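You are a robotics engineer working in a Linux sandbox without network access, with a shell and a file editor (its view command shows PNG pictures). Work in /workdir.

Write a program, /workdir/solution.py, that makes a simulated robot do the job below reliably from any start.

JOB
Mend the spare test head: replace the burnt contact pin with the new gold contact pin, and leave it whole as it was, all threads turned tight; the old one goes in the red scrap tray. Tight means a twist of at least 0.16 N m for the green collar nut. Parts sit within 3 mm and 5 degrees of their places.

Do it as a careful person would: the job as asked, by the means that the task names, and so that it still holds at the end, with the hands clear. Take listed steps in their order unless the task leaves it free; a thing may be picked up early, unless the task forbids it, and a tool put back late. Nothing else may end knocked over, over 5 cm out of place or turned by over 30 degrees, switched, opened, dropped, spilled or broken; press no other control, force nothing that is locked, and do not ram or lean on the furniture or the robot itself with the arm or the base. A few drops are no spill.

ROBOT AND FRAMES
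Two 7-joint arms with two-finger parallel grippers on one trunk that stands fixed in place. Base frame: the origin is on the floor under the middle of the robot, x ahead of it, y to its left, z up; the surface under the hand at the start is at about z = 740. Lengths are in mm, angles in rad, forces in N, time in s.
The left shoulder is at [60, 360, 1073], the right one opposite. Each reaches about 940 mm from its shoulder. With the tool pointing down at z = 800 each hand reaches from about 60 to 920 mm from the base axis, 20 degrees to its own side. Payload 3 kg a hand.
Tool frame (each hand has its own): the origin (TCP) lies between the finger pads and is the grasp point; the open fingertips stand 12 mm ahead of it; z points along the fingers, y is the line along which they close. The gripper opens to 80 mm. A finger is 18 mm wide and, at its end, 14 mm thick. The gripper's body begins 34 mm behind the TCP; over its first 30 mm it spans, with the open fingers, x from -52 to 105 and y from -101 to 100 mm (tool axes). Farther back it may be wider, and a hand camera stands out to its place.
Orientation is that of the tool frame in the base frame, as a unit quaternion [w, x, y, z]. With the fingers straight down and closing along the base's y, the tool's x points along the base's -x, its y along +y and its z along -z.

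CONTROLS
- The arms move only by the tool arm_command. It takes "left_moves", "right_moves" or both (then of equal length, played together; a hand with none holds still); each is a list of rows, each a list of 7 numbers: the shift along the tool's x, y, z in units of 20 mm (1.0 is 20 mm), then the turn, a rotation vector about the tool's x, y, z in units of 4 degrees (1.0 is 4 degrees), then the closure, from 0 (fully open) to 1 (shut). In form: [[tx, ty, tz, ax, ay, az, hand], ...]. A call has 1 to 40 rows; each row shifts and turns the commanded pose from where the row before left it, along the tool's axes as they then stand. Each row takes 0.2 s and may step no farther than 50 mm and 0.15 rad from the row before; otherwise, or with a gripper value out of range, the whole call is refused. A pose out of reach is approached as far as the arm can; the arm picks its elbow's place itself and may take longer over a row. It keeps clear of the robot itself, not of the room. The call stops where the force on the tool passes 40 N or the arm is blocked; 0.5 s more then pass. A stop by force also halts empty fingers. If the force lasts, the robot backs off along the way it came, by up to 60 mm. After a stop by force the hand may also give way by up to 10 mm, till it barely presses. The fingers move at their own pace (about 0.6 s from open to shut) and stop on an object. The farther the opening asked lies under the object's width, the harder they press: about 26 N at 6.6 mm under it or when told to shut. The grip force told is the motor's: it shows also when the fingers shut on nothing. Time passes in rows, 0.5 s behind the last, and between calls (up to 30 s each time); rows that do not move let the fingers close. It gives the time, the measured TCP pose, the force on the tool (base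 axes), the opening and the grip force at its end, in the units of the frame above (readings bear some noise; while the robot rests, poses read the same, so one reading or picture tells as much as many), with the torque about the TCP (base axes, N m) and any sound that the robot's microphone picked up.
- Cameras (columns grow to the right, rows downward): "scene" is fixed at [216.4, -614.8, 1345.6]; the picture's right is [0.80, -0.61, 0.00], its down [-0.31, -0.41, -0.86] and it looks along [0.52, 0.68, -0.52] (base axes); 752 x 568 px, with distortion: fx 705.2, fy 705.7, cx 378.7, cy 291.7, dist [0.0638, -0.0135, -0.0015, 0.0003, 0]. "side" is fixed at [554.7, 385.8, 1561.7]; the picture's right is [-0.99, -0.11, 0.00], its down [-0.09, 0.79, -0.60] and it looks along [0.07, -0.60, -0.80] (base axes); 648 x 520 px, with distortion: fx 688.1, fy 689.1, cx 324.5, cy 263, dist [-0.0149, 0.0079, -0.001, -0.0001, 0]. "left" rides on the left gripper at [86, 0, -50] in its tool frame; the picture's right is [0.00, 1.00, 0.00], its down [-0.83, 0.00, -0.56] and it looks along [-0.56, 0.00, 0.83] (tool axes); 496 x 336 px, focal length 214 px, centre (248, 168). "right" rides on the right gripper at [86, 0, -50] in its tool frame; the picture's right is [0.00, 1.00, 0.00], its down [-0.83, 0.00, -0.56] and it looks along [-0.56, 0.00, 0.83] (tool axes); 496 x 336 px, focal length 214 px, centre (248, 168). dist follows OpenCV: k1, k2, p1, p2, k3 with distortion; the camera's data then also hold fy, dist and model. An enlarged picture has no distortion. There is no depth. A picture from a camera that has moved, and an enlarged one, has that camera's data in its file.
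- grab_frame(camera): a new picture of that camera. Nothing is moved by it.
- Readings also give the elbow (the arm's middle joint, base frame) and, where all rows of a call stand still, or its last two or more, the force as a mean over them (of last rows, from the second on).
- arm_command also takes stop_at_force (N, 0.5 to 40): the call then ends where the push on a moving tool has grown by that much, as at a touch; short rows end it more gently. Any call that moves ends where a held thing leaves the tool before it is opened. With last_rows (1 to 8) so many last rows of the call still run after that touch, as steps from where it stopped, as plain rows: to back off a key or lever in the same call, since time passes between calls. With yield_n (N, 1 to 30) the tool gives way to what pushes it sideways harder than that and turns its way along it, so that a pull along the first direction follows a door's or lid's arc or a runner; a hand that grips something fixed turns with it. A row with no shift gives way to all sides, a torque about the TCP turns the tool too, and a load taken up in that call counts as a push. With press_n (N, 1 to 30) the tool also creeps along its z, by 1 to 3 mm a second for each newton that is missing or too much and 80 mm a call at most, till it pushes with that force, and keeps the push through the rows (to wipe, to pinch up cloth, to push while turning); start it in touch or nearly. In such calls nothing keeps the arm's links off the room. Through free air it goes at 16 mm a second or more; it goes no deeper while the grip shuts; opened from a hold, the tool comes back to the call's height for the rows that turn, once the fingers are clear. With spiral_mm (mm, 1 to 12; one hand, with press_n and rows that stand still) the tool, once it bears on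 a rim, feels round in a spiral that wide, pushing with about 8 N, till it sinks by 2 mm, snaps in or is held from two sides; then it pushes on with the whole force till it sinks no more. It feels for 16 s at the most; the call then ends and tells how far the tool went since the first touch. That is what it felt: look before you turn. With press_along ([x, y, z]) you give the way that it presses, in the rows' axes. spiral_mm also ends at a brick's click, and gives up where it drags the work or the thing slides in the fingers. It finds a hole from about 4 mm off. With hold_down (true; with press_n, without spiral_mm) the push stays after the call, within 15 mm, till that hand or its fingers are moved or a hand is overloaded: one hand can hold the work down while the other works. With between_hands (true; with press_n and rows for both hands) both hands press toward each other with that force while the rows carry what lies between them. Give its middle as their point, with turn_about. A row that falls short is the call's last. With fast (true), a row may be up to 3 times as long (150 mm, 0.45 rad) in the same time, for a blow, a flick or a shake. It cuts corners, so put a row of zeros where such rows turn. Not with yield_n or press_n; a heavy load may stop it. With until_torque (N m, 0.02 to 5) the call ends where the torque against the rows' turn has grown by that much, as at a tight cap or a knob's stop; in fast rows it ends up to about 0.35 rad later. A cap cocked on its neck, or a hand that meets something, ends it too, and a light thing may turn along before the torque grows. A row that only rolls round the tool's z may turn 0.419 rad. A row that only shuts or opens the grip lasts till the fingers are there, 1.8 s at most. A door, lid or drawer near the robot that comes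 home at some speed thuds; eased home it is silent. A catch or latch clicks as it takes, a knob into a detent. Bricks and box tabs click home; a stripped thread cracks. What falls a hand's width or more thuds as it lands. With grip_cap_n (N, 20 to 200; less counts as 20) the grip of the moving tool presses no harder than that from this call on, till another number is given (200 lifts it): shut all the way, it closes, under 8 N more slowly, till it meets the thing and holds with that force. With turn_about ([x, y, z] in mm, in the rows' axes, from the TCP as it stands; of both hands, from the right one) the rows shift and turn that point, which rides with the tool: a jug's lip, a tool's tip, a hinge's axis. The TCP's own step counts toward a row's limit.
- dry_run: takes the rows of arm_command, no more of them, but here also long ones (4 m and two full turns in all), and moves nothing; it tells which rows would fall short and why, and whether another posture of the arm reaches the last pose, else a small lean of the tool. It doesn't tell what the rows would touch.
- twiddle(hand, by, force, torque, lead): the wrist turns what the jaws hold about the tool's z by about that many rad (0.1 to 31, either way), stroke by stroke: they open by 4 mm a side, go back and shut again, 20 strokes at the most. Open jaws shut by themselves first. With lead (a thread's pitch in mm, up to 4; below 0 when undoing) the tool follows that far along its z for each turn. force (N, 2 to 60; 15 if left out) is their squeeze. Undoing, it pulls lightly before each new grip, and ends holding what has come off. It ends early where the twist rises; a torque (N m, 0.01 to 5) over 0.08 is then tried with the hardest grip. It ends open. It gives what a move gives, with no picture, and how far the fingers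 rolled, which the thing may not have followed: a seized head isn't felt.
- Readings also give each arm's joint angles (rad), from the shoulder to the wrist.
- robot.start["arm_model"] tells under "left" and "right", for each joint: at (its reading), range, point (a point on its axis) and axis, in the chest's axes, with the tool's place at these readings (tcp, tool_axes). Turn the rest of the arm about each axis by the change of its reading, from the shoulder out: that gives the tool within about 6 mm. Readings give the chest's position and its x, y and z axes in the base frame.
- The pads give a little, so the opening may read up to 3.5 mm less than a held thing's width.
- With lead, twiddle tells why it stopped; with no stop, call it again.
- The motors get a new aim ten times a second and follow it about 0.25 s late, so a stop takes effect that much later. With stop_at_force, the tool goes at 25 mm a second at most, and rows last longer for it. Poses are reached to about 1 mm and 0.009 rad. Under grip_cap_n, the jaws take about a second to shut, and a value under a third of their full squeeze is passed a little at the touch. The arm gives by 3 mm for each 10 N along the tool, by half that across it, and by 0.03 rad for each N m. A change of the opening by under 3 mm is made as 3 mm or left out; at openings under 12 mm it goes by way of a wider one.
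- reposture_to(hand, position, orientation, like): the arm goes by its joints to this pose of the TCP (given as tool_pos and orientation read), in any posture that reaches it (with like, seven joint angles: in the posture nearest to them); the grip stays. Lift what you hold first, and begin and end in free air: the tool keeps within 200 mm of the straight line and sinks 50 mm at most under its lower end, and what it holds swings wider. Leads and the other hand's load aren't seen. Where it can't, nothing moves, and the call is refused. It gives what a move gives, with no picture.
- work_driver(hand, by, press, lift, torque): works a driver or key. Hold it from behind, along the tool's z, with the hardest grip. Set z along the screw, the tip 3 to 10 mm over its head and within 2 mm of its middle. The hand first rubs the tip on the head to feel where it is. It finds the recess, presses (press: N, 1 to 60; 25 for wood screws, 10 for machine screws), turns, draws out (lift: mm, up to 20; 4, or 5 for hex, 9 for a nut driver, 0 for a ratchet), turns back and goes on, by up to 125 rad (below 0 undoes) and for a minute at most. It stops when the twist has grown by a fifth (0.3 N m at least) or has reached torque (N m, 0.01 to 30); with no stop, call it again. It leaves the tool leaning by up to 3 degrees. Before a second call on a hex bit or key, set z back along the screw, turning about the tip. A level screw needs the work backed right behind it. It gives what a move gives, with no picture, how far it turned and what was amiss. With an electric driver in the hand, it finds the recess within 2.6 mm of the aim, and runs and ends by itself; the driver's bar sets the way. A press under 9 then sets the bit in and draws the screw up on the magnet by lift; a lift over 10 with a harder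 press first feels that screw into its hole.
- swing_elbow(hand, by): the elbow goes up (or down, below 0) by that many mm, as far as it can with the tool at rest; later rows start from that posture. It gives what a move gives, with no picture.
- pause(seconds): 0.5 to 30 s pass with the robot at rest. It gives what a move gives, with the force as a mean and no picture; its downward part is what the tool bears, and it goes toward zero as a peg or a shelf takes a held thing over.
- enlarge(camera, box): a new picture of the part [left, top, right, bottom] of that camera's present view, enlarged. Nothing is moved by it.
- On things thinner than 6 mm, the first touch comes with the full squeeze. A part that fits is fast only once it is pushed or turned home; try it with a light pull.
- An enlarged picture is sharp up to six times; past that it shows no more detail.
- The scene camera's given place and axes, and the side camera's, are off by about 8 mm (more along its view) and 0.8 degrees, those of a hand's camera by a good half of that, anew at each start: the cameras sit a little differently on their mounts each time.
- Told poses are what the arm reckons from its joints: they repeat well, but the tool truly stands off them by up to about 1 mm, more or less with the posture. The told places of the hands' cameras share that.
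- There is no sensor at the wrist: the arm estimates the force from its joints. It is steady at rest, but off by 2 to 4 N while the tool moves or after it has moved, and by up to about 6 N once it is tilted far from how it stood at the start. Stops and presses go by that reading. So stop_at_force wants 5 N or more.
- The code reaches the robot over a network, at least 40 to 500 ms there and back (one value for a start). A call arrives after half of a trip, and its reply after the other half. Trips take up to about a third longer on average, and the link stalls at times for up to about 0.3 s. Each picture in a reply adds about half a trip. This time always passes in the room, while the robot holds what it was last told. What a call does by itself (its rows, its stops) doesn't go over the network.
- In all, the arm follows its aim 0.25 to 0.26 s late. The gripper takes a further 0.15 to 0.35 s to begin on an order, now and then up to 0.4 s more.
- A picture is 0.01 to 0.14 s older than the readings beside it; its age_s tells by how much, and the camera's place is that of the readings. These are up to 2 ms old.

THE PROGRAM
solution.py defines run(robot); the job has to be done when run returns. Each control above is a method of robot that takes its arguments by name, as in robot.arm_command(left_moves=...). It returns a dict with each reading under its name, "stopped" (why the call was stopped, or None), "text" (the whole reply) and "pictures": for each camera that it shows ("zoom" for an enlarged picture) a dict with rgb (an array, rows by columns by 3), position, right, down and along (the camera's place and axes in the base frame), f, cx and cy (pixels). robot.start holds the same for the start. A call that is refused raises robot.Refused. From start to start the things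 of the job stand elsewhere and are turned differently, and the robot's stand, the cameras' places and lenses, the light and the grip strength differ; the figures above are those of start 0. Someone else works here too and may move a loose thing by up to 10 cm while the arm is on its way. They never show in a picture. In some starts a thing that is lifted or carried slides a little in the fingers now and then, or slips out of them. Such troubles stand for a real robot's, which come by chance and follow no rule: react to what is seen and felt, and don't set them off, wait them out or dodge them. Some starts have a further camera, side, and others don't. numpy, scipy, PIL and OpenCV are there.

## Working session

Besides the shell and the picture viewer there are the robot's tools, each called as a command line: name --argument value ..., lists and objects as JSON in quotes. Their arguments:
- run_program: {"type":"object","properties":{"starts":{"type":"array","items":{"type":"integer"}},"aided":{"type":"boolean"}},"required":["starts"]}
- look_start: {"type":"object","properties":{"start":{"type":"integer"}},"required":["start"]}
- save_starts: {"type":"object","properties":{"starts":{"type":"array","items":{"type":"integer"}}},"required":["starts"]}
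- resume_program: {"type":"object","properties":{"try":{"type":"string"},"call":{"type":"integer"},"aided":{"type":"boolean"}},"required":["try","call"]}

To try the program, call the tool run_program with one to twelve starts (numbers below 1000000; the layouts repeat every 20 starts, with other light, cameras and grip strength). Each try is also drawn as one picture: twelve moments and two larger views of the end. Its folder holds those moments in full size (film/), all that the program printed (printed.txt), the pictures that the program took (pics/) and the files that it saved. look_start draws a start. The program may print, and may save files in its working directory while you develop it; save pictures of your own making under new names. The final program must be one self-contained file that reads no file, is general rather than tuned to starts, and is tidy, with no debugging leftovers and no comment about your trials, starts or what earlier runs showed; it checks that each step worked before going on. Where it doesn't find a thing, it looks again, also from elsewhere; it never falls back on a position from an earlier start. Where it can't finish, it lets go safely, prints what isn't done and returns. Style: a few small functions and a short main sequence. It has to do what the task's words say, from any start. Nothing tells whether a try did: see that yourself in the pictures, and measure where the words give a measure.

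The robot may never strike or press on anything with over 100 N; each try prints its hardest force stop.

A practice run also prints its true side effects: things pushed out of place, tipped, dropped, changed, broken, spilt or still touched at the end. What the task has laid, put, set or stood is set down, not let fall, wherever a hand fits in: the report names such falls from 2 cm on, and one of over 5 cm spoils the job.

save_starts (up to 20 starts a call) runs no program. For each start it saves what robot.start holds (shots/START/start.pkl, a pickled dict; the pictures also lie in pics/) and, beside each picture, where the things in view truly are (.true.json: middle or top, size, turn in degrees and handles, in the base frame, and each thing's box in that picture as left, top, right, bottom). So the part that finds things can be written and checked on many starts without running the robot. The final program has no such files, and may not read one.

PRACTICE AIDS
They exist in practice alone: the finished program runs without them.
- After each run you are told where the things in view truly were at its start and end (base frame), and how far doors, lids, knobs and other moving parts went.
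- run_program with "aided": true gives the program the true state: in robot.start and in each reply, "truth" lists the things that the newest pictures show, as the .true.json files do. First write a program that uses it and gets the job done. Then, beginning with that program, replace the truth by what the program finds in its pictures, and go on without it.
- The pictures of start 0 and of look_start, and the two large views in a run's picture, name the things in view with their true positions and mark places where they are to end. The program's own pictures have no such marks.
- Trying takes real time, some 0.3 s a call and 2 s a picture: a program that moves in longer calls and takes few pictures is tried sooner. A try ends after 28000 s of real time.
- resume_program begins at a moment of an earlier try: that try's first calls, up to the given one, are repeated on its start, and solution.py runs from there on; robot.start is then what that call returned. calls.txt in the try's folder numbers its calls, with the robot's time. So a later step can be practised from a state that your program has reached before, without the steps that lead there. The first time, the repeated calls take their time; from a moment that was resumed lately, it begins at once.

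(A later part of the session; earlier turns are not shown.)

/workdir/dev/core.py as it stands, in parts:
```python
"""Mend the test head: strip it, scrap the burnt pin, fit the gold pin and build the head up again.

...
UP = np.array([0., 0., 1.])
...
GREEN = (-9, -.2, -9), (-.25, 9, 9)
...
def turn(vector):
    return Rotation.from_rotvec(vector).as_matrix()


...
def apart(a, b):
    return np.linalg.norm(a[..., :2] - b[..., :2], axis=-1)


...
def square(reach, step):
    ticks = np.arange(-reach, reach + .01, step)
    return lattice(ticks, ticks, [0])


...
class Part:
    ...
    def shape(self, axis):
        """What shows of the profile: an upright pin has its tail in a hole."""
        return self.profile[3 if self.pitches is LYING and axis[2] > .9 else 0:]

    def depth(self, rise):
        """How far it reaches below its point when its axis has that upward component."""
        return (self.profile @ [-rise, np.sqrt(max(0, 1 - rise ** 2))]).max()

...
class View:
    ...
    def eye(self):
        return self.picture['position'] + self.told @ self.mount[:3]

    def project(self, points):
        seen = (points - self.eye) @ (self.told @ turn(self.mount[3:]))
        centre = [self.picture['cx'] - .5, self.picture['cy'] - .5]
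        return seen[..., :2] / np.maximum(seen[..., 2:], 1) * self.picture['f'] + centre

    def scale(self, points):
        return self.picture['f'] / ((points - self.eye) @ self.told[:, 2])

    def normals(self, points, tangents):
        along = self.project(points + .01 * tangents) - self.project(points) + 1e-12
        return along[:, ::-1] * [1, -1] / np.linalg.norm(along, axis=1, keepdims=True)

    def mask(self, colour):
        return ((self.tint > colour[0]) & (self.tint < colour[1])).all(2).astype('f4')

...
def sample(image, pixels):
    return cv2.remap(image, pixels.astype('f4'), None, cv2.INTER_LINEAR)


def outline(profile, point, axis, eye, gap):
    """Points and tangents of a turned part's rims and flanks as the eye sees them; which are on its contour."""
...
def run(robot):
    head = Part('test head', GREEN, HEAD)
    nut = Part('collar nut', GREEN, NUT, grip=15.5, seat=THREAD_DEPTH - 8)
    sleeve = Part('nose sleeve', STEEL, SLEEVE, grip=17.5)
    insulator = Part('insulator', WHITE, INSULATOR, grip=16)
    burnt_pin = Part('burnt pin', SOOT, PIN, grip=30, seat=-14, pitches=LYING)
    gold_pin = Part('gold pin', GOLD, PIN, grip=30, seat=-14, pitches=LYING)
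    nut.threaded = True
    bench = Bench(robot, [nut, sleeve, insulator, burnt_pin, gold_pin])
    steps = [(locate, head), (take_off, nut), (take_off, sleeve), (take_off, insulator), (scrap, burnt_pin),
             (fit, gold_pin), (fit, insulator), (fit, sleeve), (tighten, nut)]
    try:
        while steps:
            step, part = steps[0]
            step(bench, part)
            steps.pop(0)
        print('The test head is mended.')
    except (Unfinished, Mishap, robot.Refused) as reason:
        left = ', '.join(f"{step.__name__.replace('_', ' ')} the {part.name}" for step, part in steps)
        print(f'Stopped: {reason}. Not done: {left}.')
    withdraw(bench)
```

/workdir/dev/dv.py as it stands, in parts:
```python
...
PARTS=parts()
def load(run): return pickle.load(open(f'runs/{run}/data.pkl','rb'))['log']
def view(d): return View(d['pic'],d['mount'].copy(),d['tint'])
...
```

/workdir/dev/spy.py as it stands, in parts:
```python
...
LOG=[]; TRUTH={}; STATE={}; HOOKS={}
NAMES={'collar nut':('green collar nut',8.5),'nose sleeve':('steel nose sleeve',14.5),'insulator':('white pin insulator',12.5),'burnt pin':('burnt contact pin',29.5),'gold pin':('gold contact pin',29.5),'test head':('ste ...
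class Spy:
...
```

View /tmp/a.png

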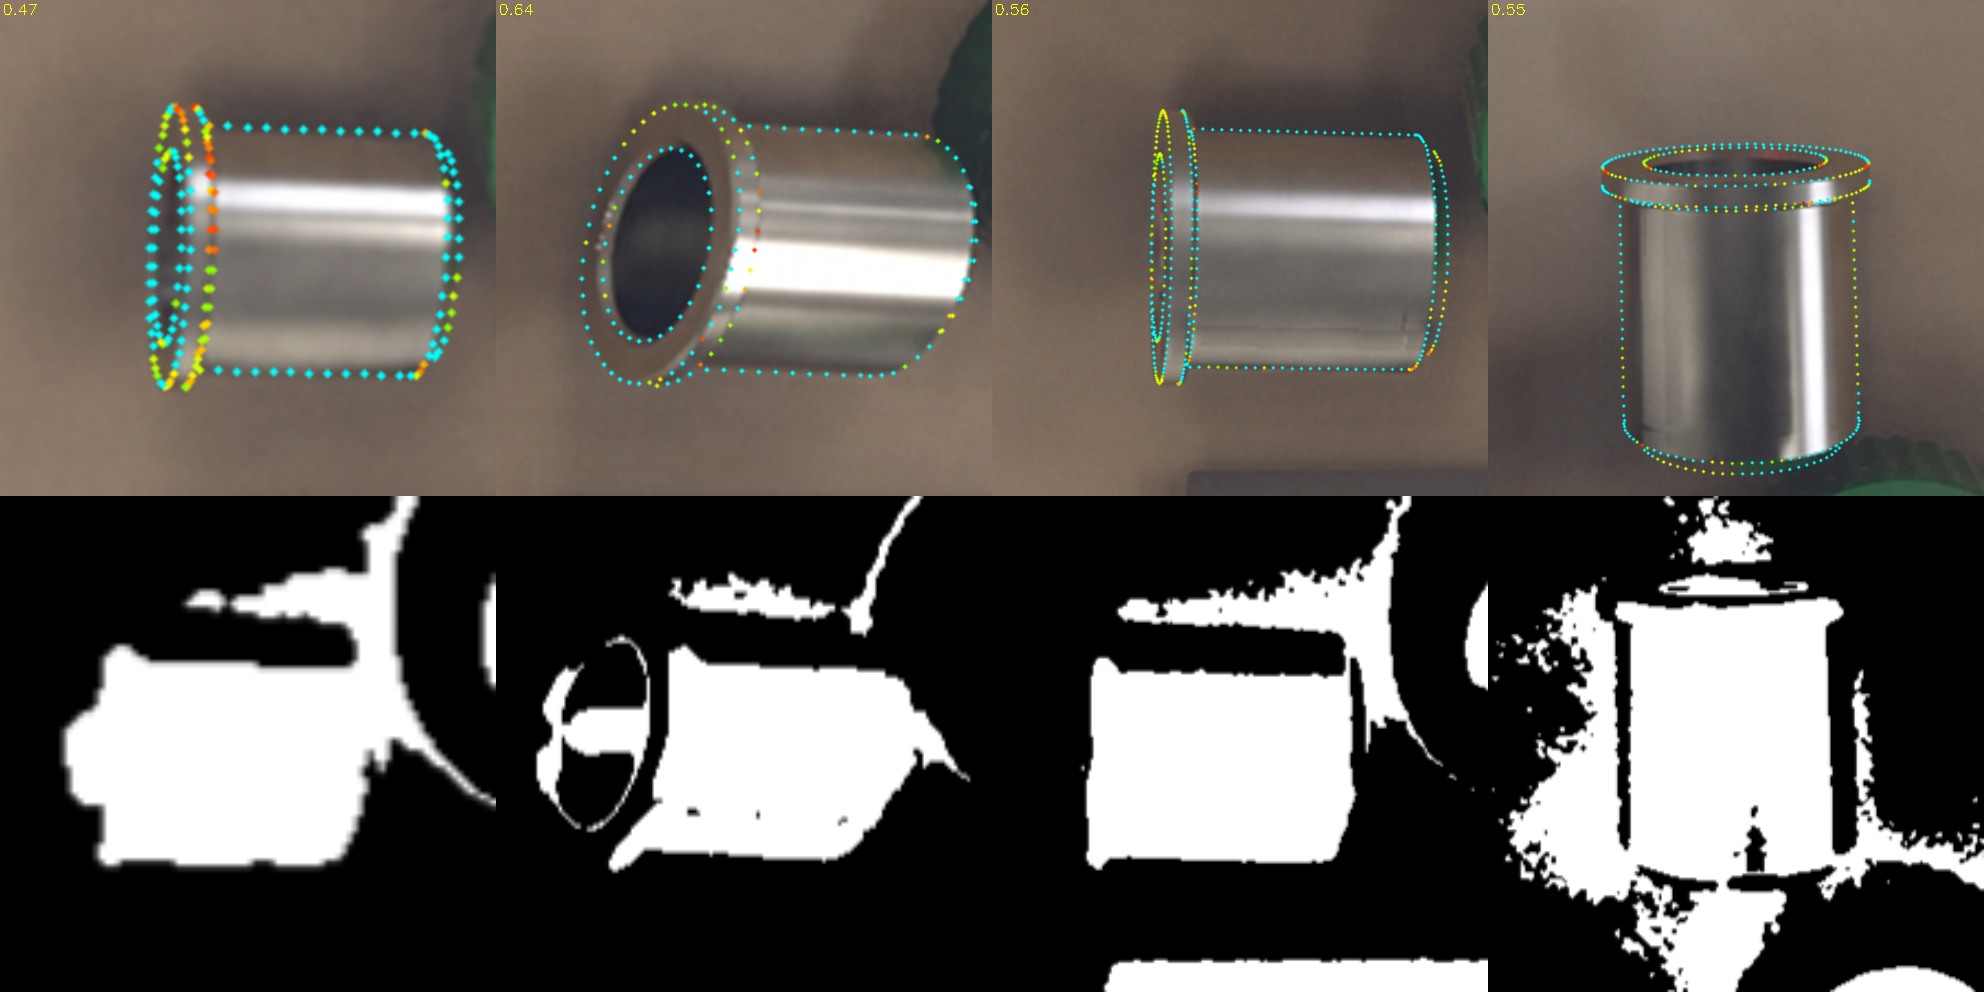

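```bash
cd /workdir && cat > dev/wide.py <<'E'
import sys,glob; sys.path.insert(0,'dev')
from dv import *
import core
NAMES={'collar nut':'green collar nut','nose sleeve':'steel nose sleeve','insulator':'white pin insulator','burnt pin':'burnt contact pin','gold pin':'gold contact pin'}
def scores(view,part,poses,shifts,step):
    points, axes = map(np.array, zip(*poses)); S=np.zeros((2,len(poses),len(shifts)))
    edges = view.edges(max(.5, .5 * step * view.scale(points[0]))); coloured = view.mask(part.colour)
    if part.colour != GREEN: edges[cv2.dilate(view.mask(GREEN), np.ones((7, 7))) > 0] = 0
    for k,(point,axis) in enumerate(poses):
        rim, tangents, contour = outline(part.shape(axis), point, axis, view.eye, min(2, 2 * step))
        inner = rim - .3 * np.cross(axis, np.cross(rim - point, axis))
        x, y = view.normals(rim, tangents).T; d=np.c_[x * x - y * y, 2 * x * y]
        along = (sample(edges, view.project(rim + shifts[:, None])) * d).sum(2)
        t = np.minimum(1,3*sample(coloured, view.project(inner + shifts[:, None])).mean(1))
        w=np.where(contour, 1, min(1, part.width / 20) ** 2); w=w/w.sum()
        a=along@w; b=np.linalg.norm(along@(w[:,None]*(d-w@d)),axis=1)
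        S[0,k]=a*t; S[1,k]=(a-b)*t
    return S
seen=set()
for run in sorted(glob.glob('runs/01[789]*')+glob.glob('runs/02*')):
    try: L=load(run[5:])
    except Exception: continue
    for i,d in enumerate(L):
        if not d['tag'].startswith(('seek:','scan:')): continue
        p=PARTS[d['tag'].split(':')[1]]; v=view(d)
        h,w=v.tone.shape[:2]; ray=v.told@[(w/2-v.picture['cx'])/v.picture['f'],(h/2-v.picture['cy'])/v.picture['f'],1]
        c=v.eye+ray*(755-v.eye[2])/ray[2]
        if 168/v.scale(c)<90: continue
        if d['neck'] is not None and apart(v.eye+ray*(817-v.eye[2])/ray[2],d['neck'])<4: continue
        t=next((x for x in d['truth'] or [] if x['name']==NAMES[p.name]),None)
        inside=t is not None and (abs(np.array(t['centre'])-c)[:2]<70).all() and t['centre'][2]<790
        key=(run,p.name,tuple(np.round(c/20)),round(d['pose'][3]),t and tuple(t['centre']))
        if key in seen: continue
        seen.add(key)
        if not inside and (d['neck'] is None or apart(c,d['neck'])>150) and len(seen)%4: continue
        axes=[UP, -UP] + [turn(a * UP)[0] for a in np.arange(0, 6.2, np.pi / 12)]; m=p.profile[[0,-1],0].mean()
        poses=[(np.r_[c[:2],743+p.depth(a[2])]-m*a*[1,1,0],a) for a in axes]; sh=square(70,2)
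        S=scores(v,p,poses,sh,2).max(1); near=apart(c+sh,np.array(t['centre']))<(20 if t['centre'][2]<765 else 30) if t else np.zeros(len(sh),bool)
        print(run[5:],i,p.name,'tilt',t and t['tilt'],'z',t and t['centre'][2],'true',S[:,near].max(1) if inside else '-','false',S[:,~near].max(1),flush=True)
E
time timeout 560 python dev/wide.py > /tmp/wide.txt; sort -k3,4 -s /tmp/wide.txt | awk '{print}' | cut -c1-110
```

```text
017_start2 55 burnt pin tilt 90 z 750.0 true [0.67 0.5 ] false [0.6  0.37]
017_start2 58 burnt pin tilt 90 z 750.0 true - false [0.48 0.16]
017_start2 60 burnt pin tilt 90 z 750.0 true - false [0.62 0.28]
017_start2 62 burnt pin tilt 90 z 750.0 true - false [0.14 0.03]
017_start2 64 burnt pin tilt 90 z 750.0 true - false [0.23 0.16]
017_start2 66 burnt pin tilt 90 z 750.0 true - false [0.35 0.28]
017_start2 67 burnt pin tilt 90 z 750.0 true - false [0.52 0.35]
017_start2 72 burnt pin tilt 90 z 750.0 true - false [0.53 0.33]
017_start2 74 burnt pin tilt 90 z 750.0 true - false [0.11 0.09]
017_start2 75 burnt pin tilt 90 z 750.0 true - false [0.3  0.13]
017_start2 78 burnt pin tilt 90 z 750.0 true - false [0.3  0.19]
017_start2 80 burnt pin tilt 90 z 750.0 true - false [ 0. -0.]
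017_start2 84 burnt pin tilt 90 z 750.0 true [0.66 0.49] false [0.65 0.44]
017_start2 90 burnt pin tilt 90 z 750.0 true - false [0.24 0.08]
017_start2 94 burnt pin tilt 90 z 750.0 true - false [0. 0.]
017_start2 98 burnt pin tilt 90 z 750.0 true - false [0.52 0.21]
017_start2 103 burnt pin tilt 90 z 750.0 true - false [0.42 0.28]
017_start2 107 burnt pin tilt 90 z 750.0 true - false [0.35 0.25]
017_start2 113 burnt pin tilt 90 z 750.0 true - false [0.44 0.25]
017_start2 116 burnt pin tilt 90 z 750.0 true - false [0.37 0.28]
017_start2 117 burnt pin tilt 90 z 750.0 true - false [0.03 0.02]
017_start2 118 burnt pin tilt 90 z 750.0 true - false [0.37 0.13]
017_start2 119 burnt pin tilt 90 z 750.0 true - false [0.41 0.28]
017_start2 120 burnt pin tilt 90 z 750.0 true - false [0.43 0.17]
017_start2 123 burnt pin tilt 90 z 750.0 true - false [0.04 0.01]
017_start2 126 burnt pin tilt 90 z 750.0 true [0.56 0.28] false [0.28 0.21]
017_start2 127 burnt pin tilt 90 z 750.0 true - false [0. 0.]
017_start2 133 burnt pin tilt 90 z 750.0 true - false [0.02 0.01]
017_start2 137 burnt pin tilt 90 z 750.0 true - false [0.52 0.4 ]
017_start2 142 burnt pin tilt 90 z 750.0 true - false [0.02 0.01]
017_start2 146 burnt pin tilt 90 z 750.0 true - false [0.02 0.  ]
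017_start2 150 burnt pin tilt 90 z 750.0 true - false [0.39 0.12]
017_start6 50 burnt pin tilt 90 z 750.0 true - false [0.41 0.35]
017_start6 51 burnt pin tilt 90 z 750.0 true [0.53 0.24] false [0.42 0.26]
017_start6 52 burnt pin tilt 90 z 750.0 true - false [0.25 0.07]
017_start6 54 burnt pin tilt 90 z 750.0 true - false [0.39 0.23]
017_start6 56 burnt pin tilt 90 z 750.0 true - false [0.13 0.06]
017_start6 57 burnt pin tilt 90 z 750.0 true - false [0.41 0.21]
017_start6 60 burnt pin tilt 90 z 750.0 true - false [0.31 0.18]
017_start6 61 burnt pin tilt 90 z 750.0 true - false [0.48 0.32]
017_start6 70 burnt pin tilt 90 z 750.0 true - false [0.28 0.07]
017_start6 71 burnt pin tilt 90 z 750.0 true - false [0.18 0.11]
017_start6 74 burnt pin tilt 90 z 750.0 true - false [0.04 0.03]
017_start6 79 burnt pin tilt 90 z 750.0 true - false [0.02 0.  ]
017_start6 83 burnt pin tilt 90 z 750.0 true - false [0.13 0.09]
017_start6 84 burnt pin tilt 90 z 750.0 true [0.67 0.5 ] false [0.3  0.24]
018_start5 74 burnt pin tilt 90 z 746.0 true - false [0.33 0.19]
018_start5 76 burnt pin tilt 90 z 746.0 true - false [0.04 0.02]
018_start5 77 burnt pin tilt 90 z 746.0 true [0.47 0.29] false [0.29 0.17]
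018_start7 53 burnt pin tilt 0 z 773.0 true [0.75 0.62] false [0.42 0.09]
018_start7 65 burnt pin tilt 90 z 750.0 true [0.7  0.59] false [0.5  0.26]
017_start2 30 collar nut tilt 0 z 749.0 true [0.9  0.89] false [0.26 0.17]
018_start0 106 collar nut tilt 0 z 749.0 true [0.91 0.89] false [0.26 0.18]
018_start4 24 collar nut tilt 180 z 749.0 true [0.9  0.89] false [0.3  0.28]
018_start5 23 collar nut tilt 180 z 9.0 true - false [-0. -0.]
018_start5 26 collar nut tilt 180 z 9.0 true - false [-0. -0.]
018_start5 27 collar nut tilt 180 z 9.0 true - false [ 0. -0.]
018_start5 30 collar nut tilt 180 z 9.0 true - false [0. 0.]
018_start7 28 collar nut tilt 180 z 749.0 true [0.92 0.91] false [0.32 0.21]
017_start2 9 gold pin tilt 0 z 775.0 true [0.43 0.38] false [0.04 0.03]
017_start2 13 gold pin tilt 0 z 775.0 true - false [ 0. -0.]
017_start2 14 gold pin tilt 0 z 775.0 true - false [-0. -0.]
017_start6 9 gold pin tilt 0 z 775.0 true [0.38 0.32] false [0.13 0.09]
017_start6 12 gold pin tilt 0 z 775.0 true - false [-0. -0.]
017_start6 14 gold pin tilt 0 z 775.0 true - false [ 0. -0.]
017_start6 15 gold pin tilt 0 z 775.0 true - false [-0. -0.]
018_start0 11 gold pin tilt 0 z 775.0 true - false [0.08 0.07]
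018_start0 14 gold pin tilt 0 z 775.0 true [0.43 0.36] false [0.17 0.12]
018_start0 78 gold pin tilt 90 z 746.0 true - false [ 0. -0.]
018_start0 79 gold pin tilt 90 z 746.0 true [0.53 0.25] false [0.37 0.27]
018_start0 82 gold pin tilt 90 z 746.0 true - false [-0. -0.]
018_start4 9 gold pin tilt 0 z 775.0 true - false [0.08 0.04]
018_start4 10 gold pin tilt 0 z 775.0 true [0.45 0.44] false [0.18 0.16]
018_start5 9 gold pin tilt 0 z 775.0 true [0.64 0.6 ] false [0.17 0.1 ]
018_start5 92 gold pin tilt 90 z 746.0 true - false [0.42 0.26]
018_start5 94 gold pin tilt 90 z 746.0 true - false [-0. -0.]
018_start5 95 gold pin tilt 90 z 746.0 true - false [-0. -0.]
018_start5 96 gold pin tilt 90 z 746.0 true - false [-0. -0.]
018_start5 97 gold pin tilt 90 z 746.0 true [0.6  0.41] false [0.46 0.24]
018_start7 9 gold pin tilt 0 z 775.0 true - false [0.01 0.  ]
018_start7 10 gold pin tilt 0 z 775.0 true [0.48 0.43] false [0.22 0.16]
018_start7 12 gold pin tilt 0 z 775.0 true - false [0. 0.]
018_start7 13 gold pin tilt 0 z 775.0 true - false [-0. -0.]
019_start8 9 gold pin tilt 0 z 775.0 true - false [ 0. -0.]
019_start8 11 gold pin tilt 0 z 775.0 true - false [0. 0.]
019_start8 13 gold pin tilt 0 z 775.0 true - false [0.01 0.  ]
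019_start8 14 gold pin tilt 0 z 775.0 true [0.62 0.55] false [0.08 0.06]
019_start9 9 gold pin tilt 0 z 775.0 true - false [-0. -0.]
019_start9 11 gold pin tilt 0 z 775.0 true - false [0. 0.]
019_start9 13 gold pin tilt 0 z 775.0 true [0.41 0.36] false [0.16 0.14]
020_start11 11 gold pin tilt 0 z 775.0 true - false [0.01 0.01]
020_start11 12 gold pin tilt 0 z 775.0 true [0.49 0.43] false [0.14 0.11]
020_start12 9 gold pin tilt 0 z 775.0 true - false [-0. -0.]
020_start12 11 gold pin tilt 0 z 775.0 true - false [-0. -0.]
020_start12 13 gold pin tilt 0 z 775.0 true [0.59 0.55] false [0.08 0.06]
020_start8 9 gold pin tilt 0 z 775.0 true - false [ 0.01 -0.  ]
020_start8 11 gold pin tilt 0 z 775.0 true - false [0. 0.]
020_start8 13 gold pin tilt 0 z 775.0 true - false [-0. -0.]
020_start8 15 gold pin tilt 0 z 775.0 true [0.61 0.56] false [0.1  0.06]
018_start0 53 insulator tilt 90 z 749.0 true - false [0.6  0.55]
018_start0 59 insulator tilt 90 z 749.0 true - false [ 0. -0.]
018_start0 60 insulator tilt 90 z 749.0 true [0.62 0.59] false [0.37 0.12]
018_start4 43 insulator tilt 180 z 13.0 true - false [0.5  0.32]
018_start4 54 insulator tilt 180 z 13.0 true - false [0.5  0.41]
018_start4 59 insulator tilt 180 z 13.0 true - false [0.51 0.44]
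018_start4 66 insulator tilt 180 z 13.0 true - false [0.42 0.36]
018_start4 76 insulator tilt 180 z 13.0 true [-0. -0.] false [0.59 0.43]
018_start4 99 insulator tilt 180 z 13.0 true - false [0.15 0.12]
018_start4 278 insulator tilt 180 z 13.0 true - false [0.58 0.55]
018_start4 283 insulator tilt 180 z 13.0 true - false [0.48 0.43]
018_start4 288 insulator tilt 180 z 13.0 true - false [0.43 0.3 ]
018_start4 293 insulator tilt 180 z 13.0 true - false [0.44 0.3 ]
018_start4 298 insulator tilt 180 z 13.0 true - false [0.51 0.43]
018_start4 303 insulator tilt 180 z 13.0 true - false [0.48 0.41]
018_start4 322 insulator tilt 180 z 13.0 true - false [0.49 0.36]
018_start4 332 insulator tilt 180 z 13.0 true - false [ 0. -0.]
018_start4 333 insulator tilt 180 z 13.0 true - false [0.51 0.45]
018_start4 341 insulator tilt 180 z 13.0 true - false [0.66 0.59]
018_start4 346 insulator tilt 180 z 13.0 true - false [0.56 0.47]
018_start4 352 insulator tilt 180 z 13.0 true - false [0.48 0.41]
018_start4 357 insulator tilt 180 z 13.0 true - false [0.48 0.41]
018_start4 362 insulator tilt 180 z 13.0 true - false [0.23 0.13]
018_start4 409 insulator tilt 180 z 13.0 true - false [0.46 0.38]
018_start4 415 insulator tilt 180 z 13.0 true - false [0.33 0.27]
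018_start4 457 insulator tilt 180 z 13.0 true - false [0.48 0.42]
018_start4 468 insulator tilt 180 z 13.0 true - false [0.13 0.09]
018_start4 649 insulator tilt 180 z 13.0 true - false [0.54 0.43]
018_start4 654 insulator tilt 180 z 13.0 true - false [0.59 0.58]
018_start4 660 insulator tilt 180 z 13.0 true - false [0.54 0.42]
018_start4 665 insulator tilt 180 z 13.0 true - false [0.51 0.44]
018_start4 670 insulator tilt 180 z 13.0 true - false [ 0. -0.]
018_start4 685 insulator tilt 180 z 13.0 true - false [0.49 0.44]
018_start4 700 insulator tilt 180 z 13.0 true - false [0.48 0.41]
018_start5 63 insulator tilt 0 z 753.0 true [0.95 0.94] false [0.44 0.39]
018_start5 114 insulator tilt 0 z 753.0 true [0.93 0.91] false [0.42 0.41]
018_start5 124 insulator tilt 0 z 153.0 true - false [0.52 0.38]
018_start5 130 insulator tilt 0 z 153.0 true - false [0.27 0.02]
018_start5 131 insulator tilt 0 z 153.0 true - false [0.47 0.39]
018_start5 136 insulator tilt 0 z 153.0 true - false [0.51 0.45]
018_start5 155 insulator tilt 0 z 153.0 true - false [0.48 0.43]
018_start5 172 insulator tilt 0 z 153.0 true - false [0.6  0.52]
018_start5 191 insulator tilt 0 z 153.0 true - false [0. 0.]
018_start5 192 insulator tilt 0 z 153.0 true - false [0.44 0.34]
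018_start5 206 insulator tilt 0 z 153.0 true - false [ 0. -0.]
018_start5 286 insulator tilt 0 z 153.0 true - false [0.49 0.37]
018_start5 375 insulator tilt 0 z 153.0 true - false [0.5  0.48]
018_start5 525 insulator tilt 0 z 153.0 true - false [0.51 0.35]
018_start5 733 insulator tilt 0 z 153.0 true - false [0.51 0.46]
018_start5 752 insulator tilt 0 z 153.0 true - false [0. 0.]
018_start5 753 insulator tilt 0 z 153.0 true - false [0.46 0.37]
018_start5 776 insulator tilt 0 z 153.0 true - false [0.42 0.32]
018_start5 783 insulator tilt 0 z 153.0 true - false [0.4 0.2]
018_start5 787 insulator tilt 0 z 153.0 true - false [0.54 0.53]
018_start5 818 insulator tilt 0 z 153.0 true - false [0.57 0.53]
018_start7 83 insulator tilt 90 z 749.0 true - false [0.48 0.41]
018_start7 88 insulator tilt 90 z 749.0 true [0.6  0.57] false [0.58 0.54]
020_start11 86 insulator tilt 180 z 753.0 true - false [0.53 0.46]
020_start11 87 insulator tilt 180 z 753.0 true - false [0.49 0.4 ]
020_start11 93 insulator tilt 180 z 753.0 true [0.93 0.91] false [0.25 0.19]
020_start11 104 insulator tilt 90 z 749.0 true - false [0.5  0.41]
020_start11 105 insulator tilt 90 z 749.0 true [0.77 0.74] false [0.46 0.44]
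020_start11 119 insulator tilt 180 z 753.0 true [0.94 0.94] false [0.3  0.14]
020_start11 131 insulator tilt 90 z 749.0 true [0.66 0.58] false [0.51 0.49]
018_start0 36 nose sleeve tilt 0 z 755.0 true [0.69 0.6 ] false [0.42 0.34]
018_start5 38 nose sleeve tilt 180 z 754.0 true - false [0.55 0.48]
018_start5 40 nose sleeve tilt 180 z 754.0 true - false [0.48 0.37]
018_start5 48 nose sleeve tilt 180 z 754.0 true - false [0.25 0.15]
018_start5 51 nose sleeve tilt 180 z 754.0 true - false [0.52 0.4 ]
018_start7 121 nose sleeve tilt 0 z 755.0 true [0.62 0.57] false [0.3  0.15]
018_start7 131 nose sleeve tilt 95 z 14.0 true - false [0.53 0.41]
018_start7 136 nose sleeve tilt 95 z 14.0 true - false [0.19 0.14]
018_start7 142 nose sleeve tilt 95 z 14.0 true - false [0.62 0.4 ]
018_start7 147 nose sleeve tilt 95 z 14.0 true - false [0.69 0.65]
018_start7 152 nose sleeve tilt 95 z 14.0 true - false [0.19 0.06]
018_start7 157 nose sleeve tilt 95 z 14.0 true - false [0.56 0.51]
018_start7 162 nose sleeve tilt 95 z 14.0 true - false [0.3  0.19]
018_start7 167 nose sleeve tilt 95 z 14.0 true - false [0.44 0.28]
018_start7 170 nose sleeve tilt 95 z 14.0 true - false [0.53 0.3 ]
018_start7 174 nose sleeve tilt 95 z 14.0 true - false [0.54 0.43]
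018_start7 180 nose sleeve tilt 95 z 14.0 true - false [0.51 0.38]
018_start7 185 nose sleeve tilt 95 z 14.0 true - false [0.31 0.2 ]
018_start7 192 nose sleeve tilt 95 z 14.0 true [-0. -0.] false [0.55 0.42]
018_start7 194 nose sleeve tilt 95 z 14.0 true - false [0.65 0.52]
019_start8 37 nose sleeve tilt 0 z 817.0 true - false [0.49 0.41]
019_start8 42 nose sleeve tilt 0 z 817.0 true - false [0.34 0.25]
019_start8 47 nose sleeve tilt 0 z 817.0 true - false [0.42 0.27]
019_start8 52 nose sleeve tilt 0 z 817.0 true - false [0.59 0.35]
019_start8 59 nose sleeve tilt 0 z 755.0 true - false [0.58 0.53]
019_start8 61 nose sleeve tilt 0 z 755.0 true [0.55 0.52] false [0.26 0.22]
019_start8 72 nose sleeve tilt 0 z 755.0 true - false [0.57 0.37]
019_start8 77 nose sleeve tilt 0 z 755.0 true - false [0.37 0.2 ]
019_start8 80 nose sleeve tilt 0 z 755.0 true - false [0.55 0.37]
019_start8 89 nose sleeve tilt 0 z 755.0 true - false [0.72 0.66]
019_start8 100 nose sleeve tilt 0 z 755.0 true - false [0.51 0.29]
019_start8 106 nose sleeve tilt 0 z 755.0 true - false [0.49 0.31]
019_start8 114 nose sleeve tilt 0 z 755.0 true - false [0.49 0.38]
019_start8 122 nose sleeve tilt 0 z 755.0 true - false [0.51 0.37]
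019_start8 141 nose sleeve tilt 0 z 755.0 true - false [0.41 0.34]
020_start11 33 nose sleeve tilt 0 z 817.0 true - false [0.47 0.39]
020_start11 39 nose sleeve tilt 0 z 817.0 true - false [0.22 0.18]
020_start11 40 nose sleeve tilt 0 z 817.0 true - false [0.44 0.23]
020_start11 46 nose sleeve tilt 0 z 817.0 true - false [0.59 0.36]
020_start11 52 nose sleeve tilt 0 z 817.0 true - false [0.45 0.35]
020_start8 65 nose sleeve tilt 95 z 754.0 true - false [0.64 0.58]
020_start8 67 nose sleeve tilt 95 z 754.0 true [0.53 0.39] false [0.5  0.34]
020_start8 75 nose sleeve tilt 95 z 754.0 true - false [0.45 0.39]
020_start8 81 nose sleeve tilt 95 z 754.0 true - false [0.51 0.4 ]
020_start8 90 nose sleeve tilt 95 z 754.0 true - false [0.19 0.05]
020_start8 91 nose sleeve tilt 95 z 754.0 true - false [0.5  0.38]
020_start8 101 nose sleeve tilt 95 z 754.0 true [0.51 0.33] false [0.48 0.36]
020_start8 107 nose sleeve tilt 95 z 754.0 true - false [0.18 0.1 ]
020_start8 109 nose sleeve tilt 95 z 754.0 true - false [0.49 0.35]
020_start8 115 nose sleeve tilt 95 z 754.0 true - false [0.62 0.58]
020_start8 121 nose sleeve tilt 95 z 754.0 true - false [0.23 0.17]
020_start8 125 nose sleeve tilt 95 z 754.0 true - false [0.53 0.35]
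020_start8 131 nose sleeve tilt 95 z 754.0 true - false [0. 0.]
020_start8 144 nose sleeve tilt 95 z 754.0 true - false [0.5  0.34]
020_start8 158 nose sleeve tilt 95 z 754.0 true - false [0.63 0.38]
020_start8 177 nose sleeve tilt 95 z 754.0 true - false [0.39 0.28]
020_start8 192 nose sleeve tilt 95 z 754.0 true - false [0.04 0.02]
020_start8 206 nose sleeve tilt 95 z 754.0 true - false [0.62 0.58]
020_start8 212 nose sleeve tilt 95 z 754.0 true [0.45 0.29] false [0.25 0.17]
020_start8 217 nose sleeve tilt 95 z 754.0 true - false [0.28 0.13]
020_start8 218 nose sleeve tilt 95 z 754.0 true - false [0.61 0.39]
020_start8 224 nose sleeve tilt 95 z 754.0 true - false [0.53 0.4 ]
020_start8 230 nose sleeve tilt 95 z 754.0 true - false [0.22 0.11]
020_start8 239 nose sleeve tilt 95 z 754.0 true - false [0.32 0.14]
020_start8 250 nose sleeve tilt 95 z 754.0 true - false [0.28 0.16]
020_start8 257 nose sleeve tilt 95 z 754.0 true - false [0.51 0.4 ]
020_start8 269 nose sleeve tilt 95 z 754.0 true - false [0.47 0.3 ]
020_start8 286 nose sleeve tilt 95 z 754.0 true - false [0.1  0.05]
020_start8 290 nose sleeve tilt 95 z 754.0 true - false [0.38 0.05]
020_start8 302 nose sleeve tilt 95 z 754.0 true - false [0.46 0.37]
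real	7m29.548s
user	14m20.466s
sys	0m7.685s
```

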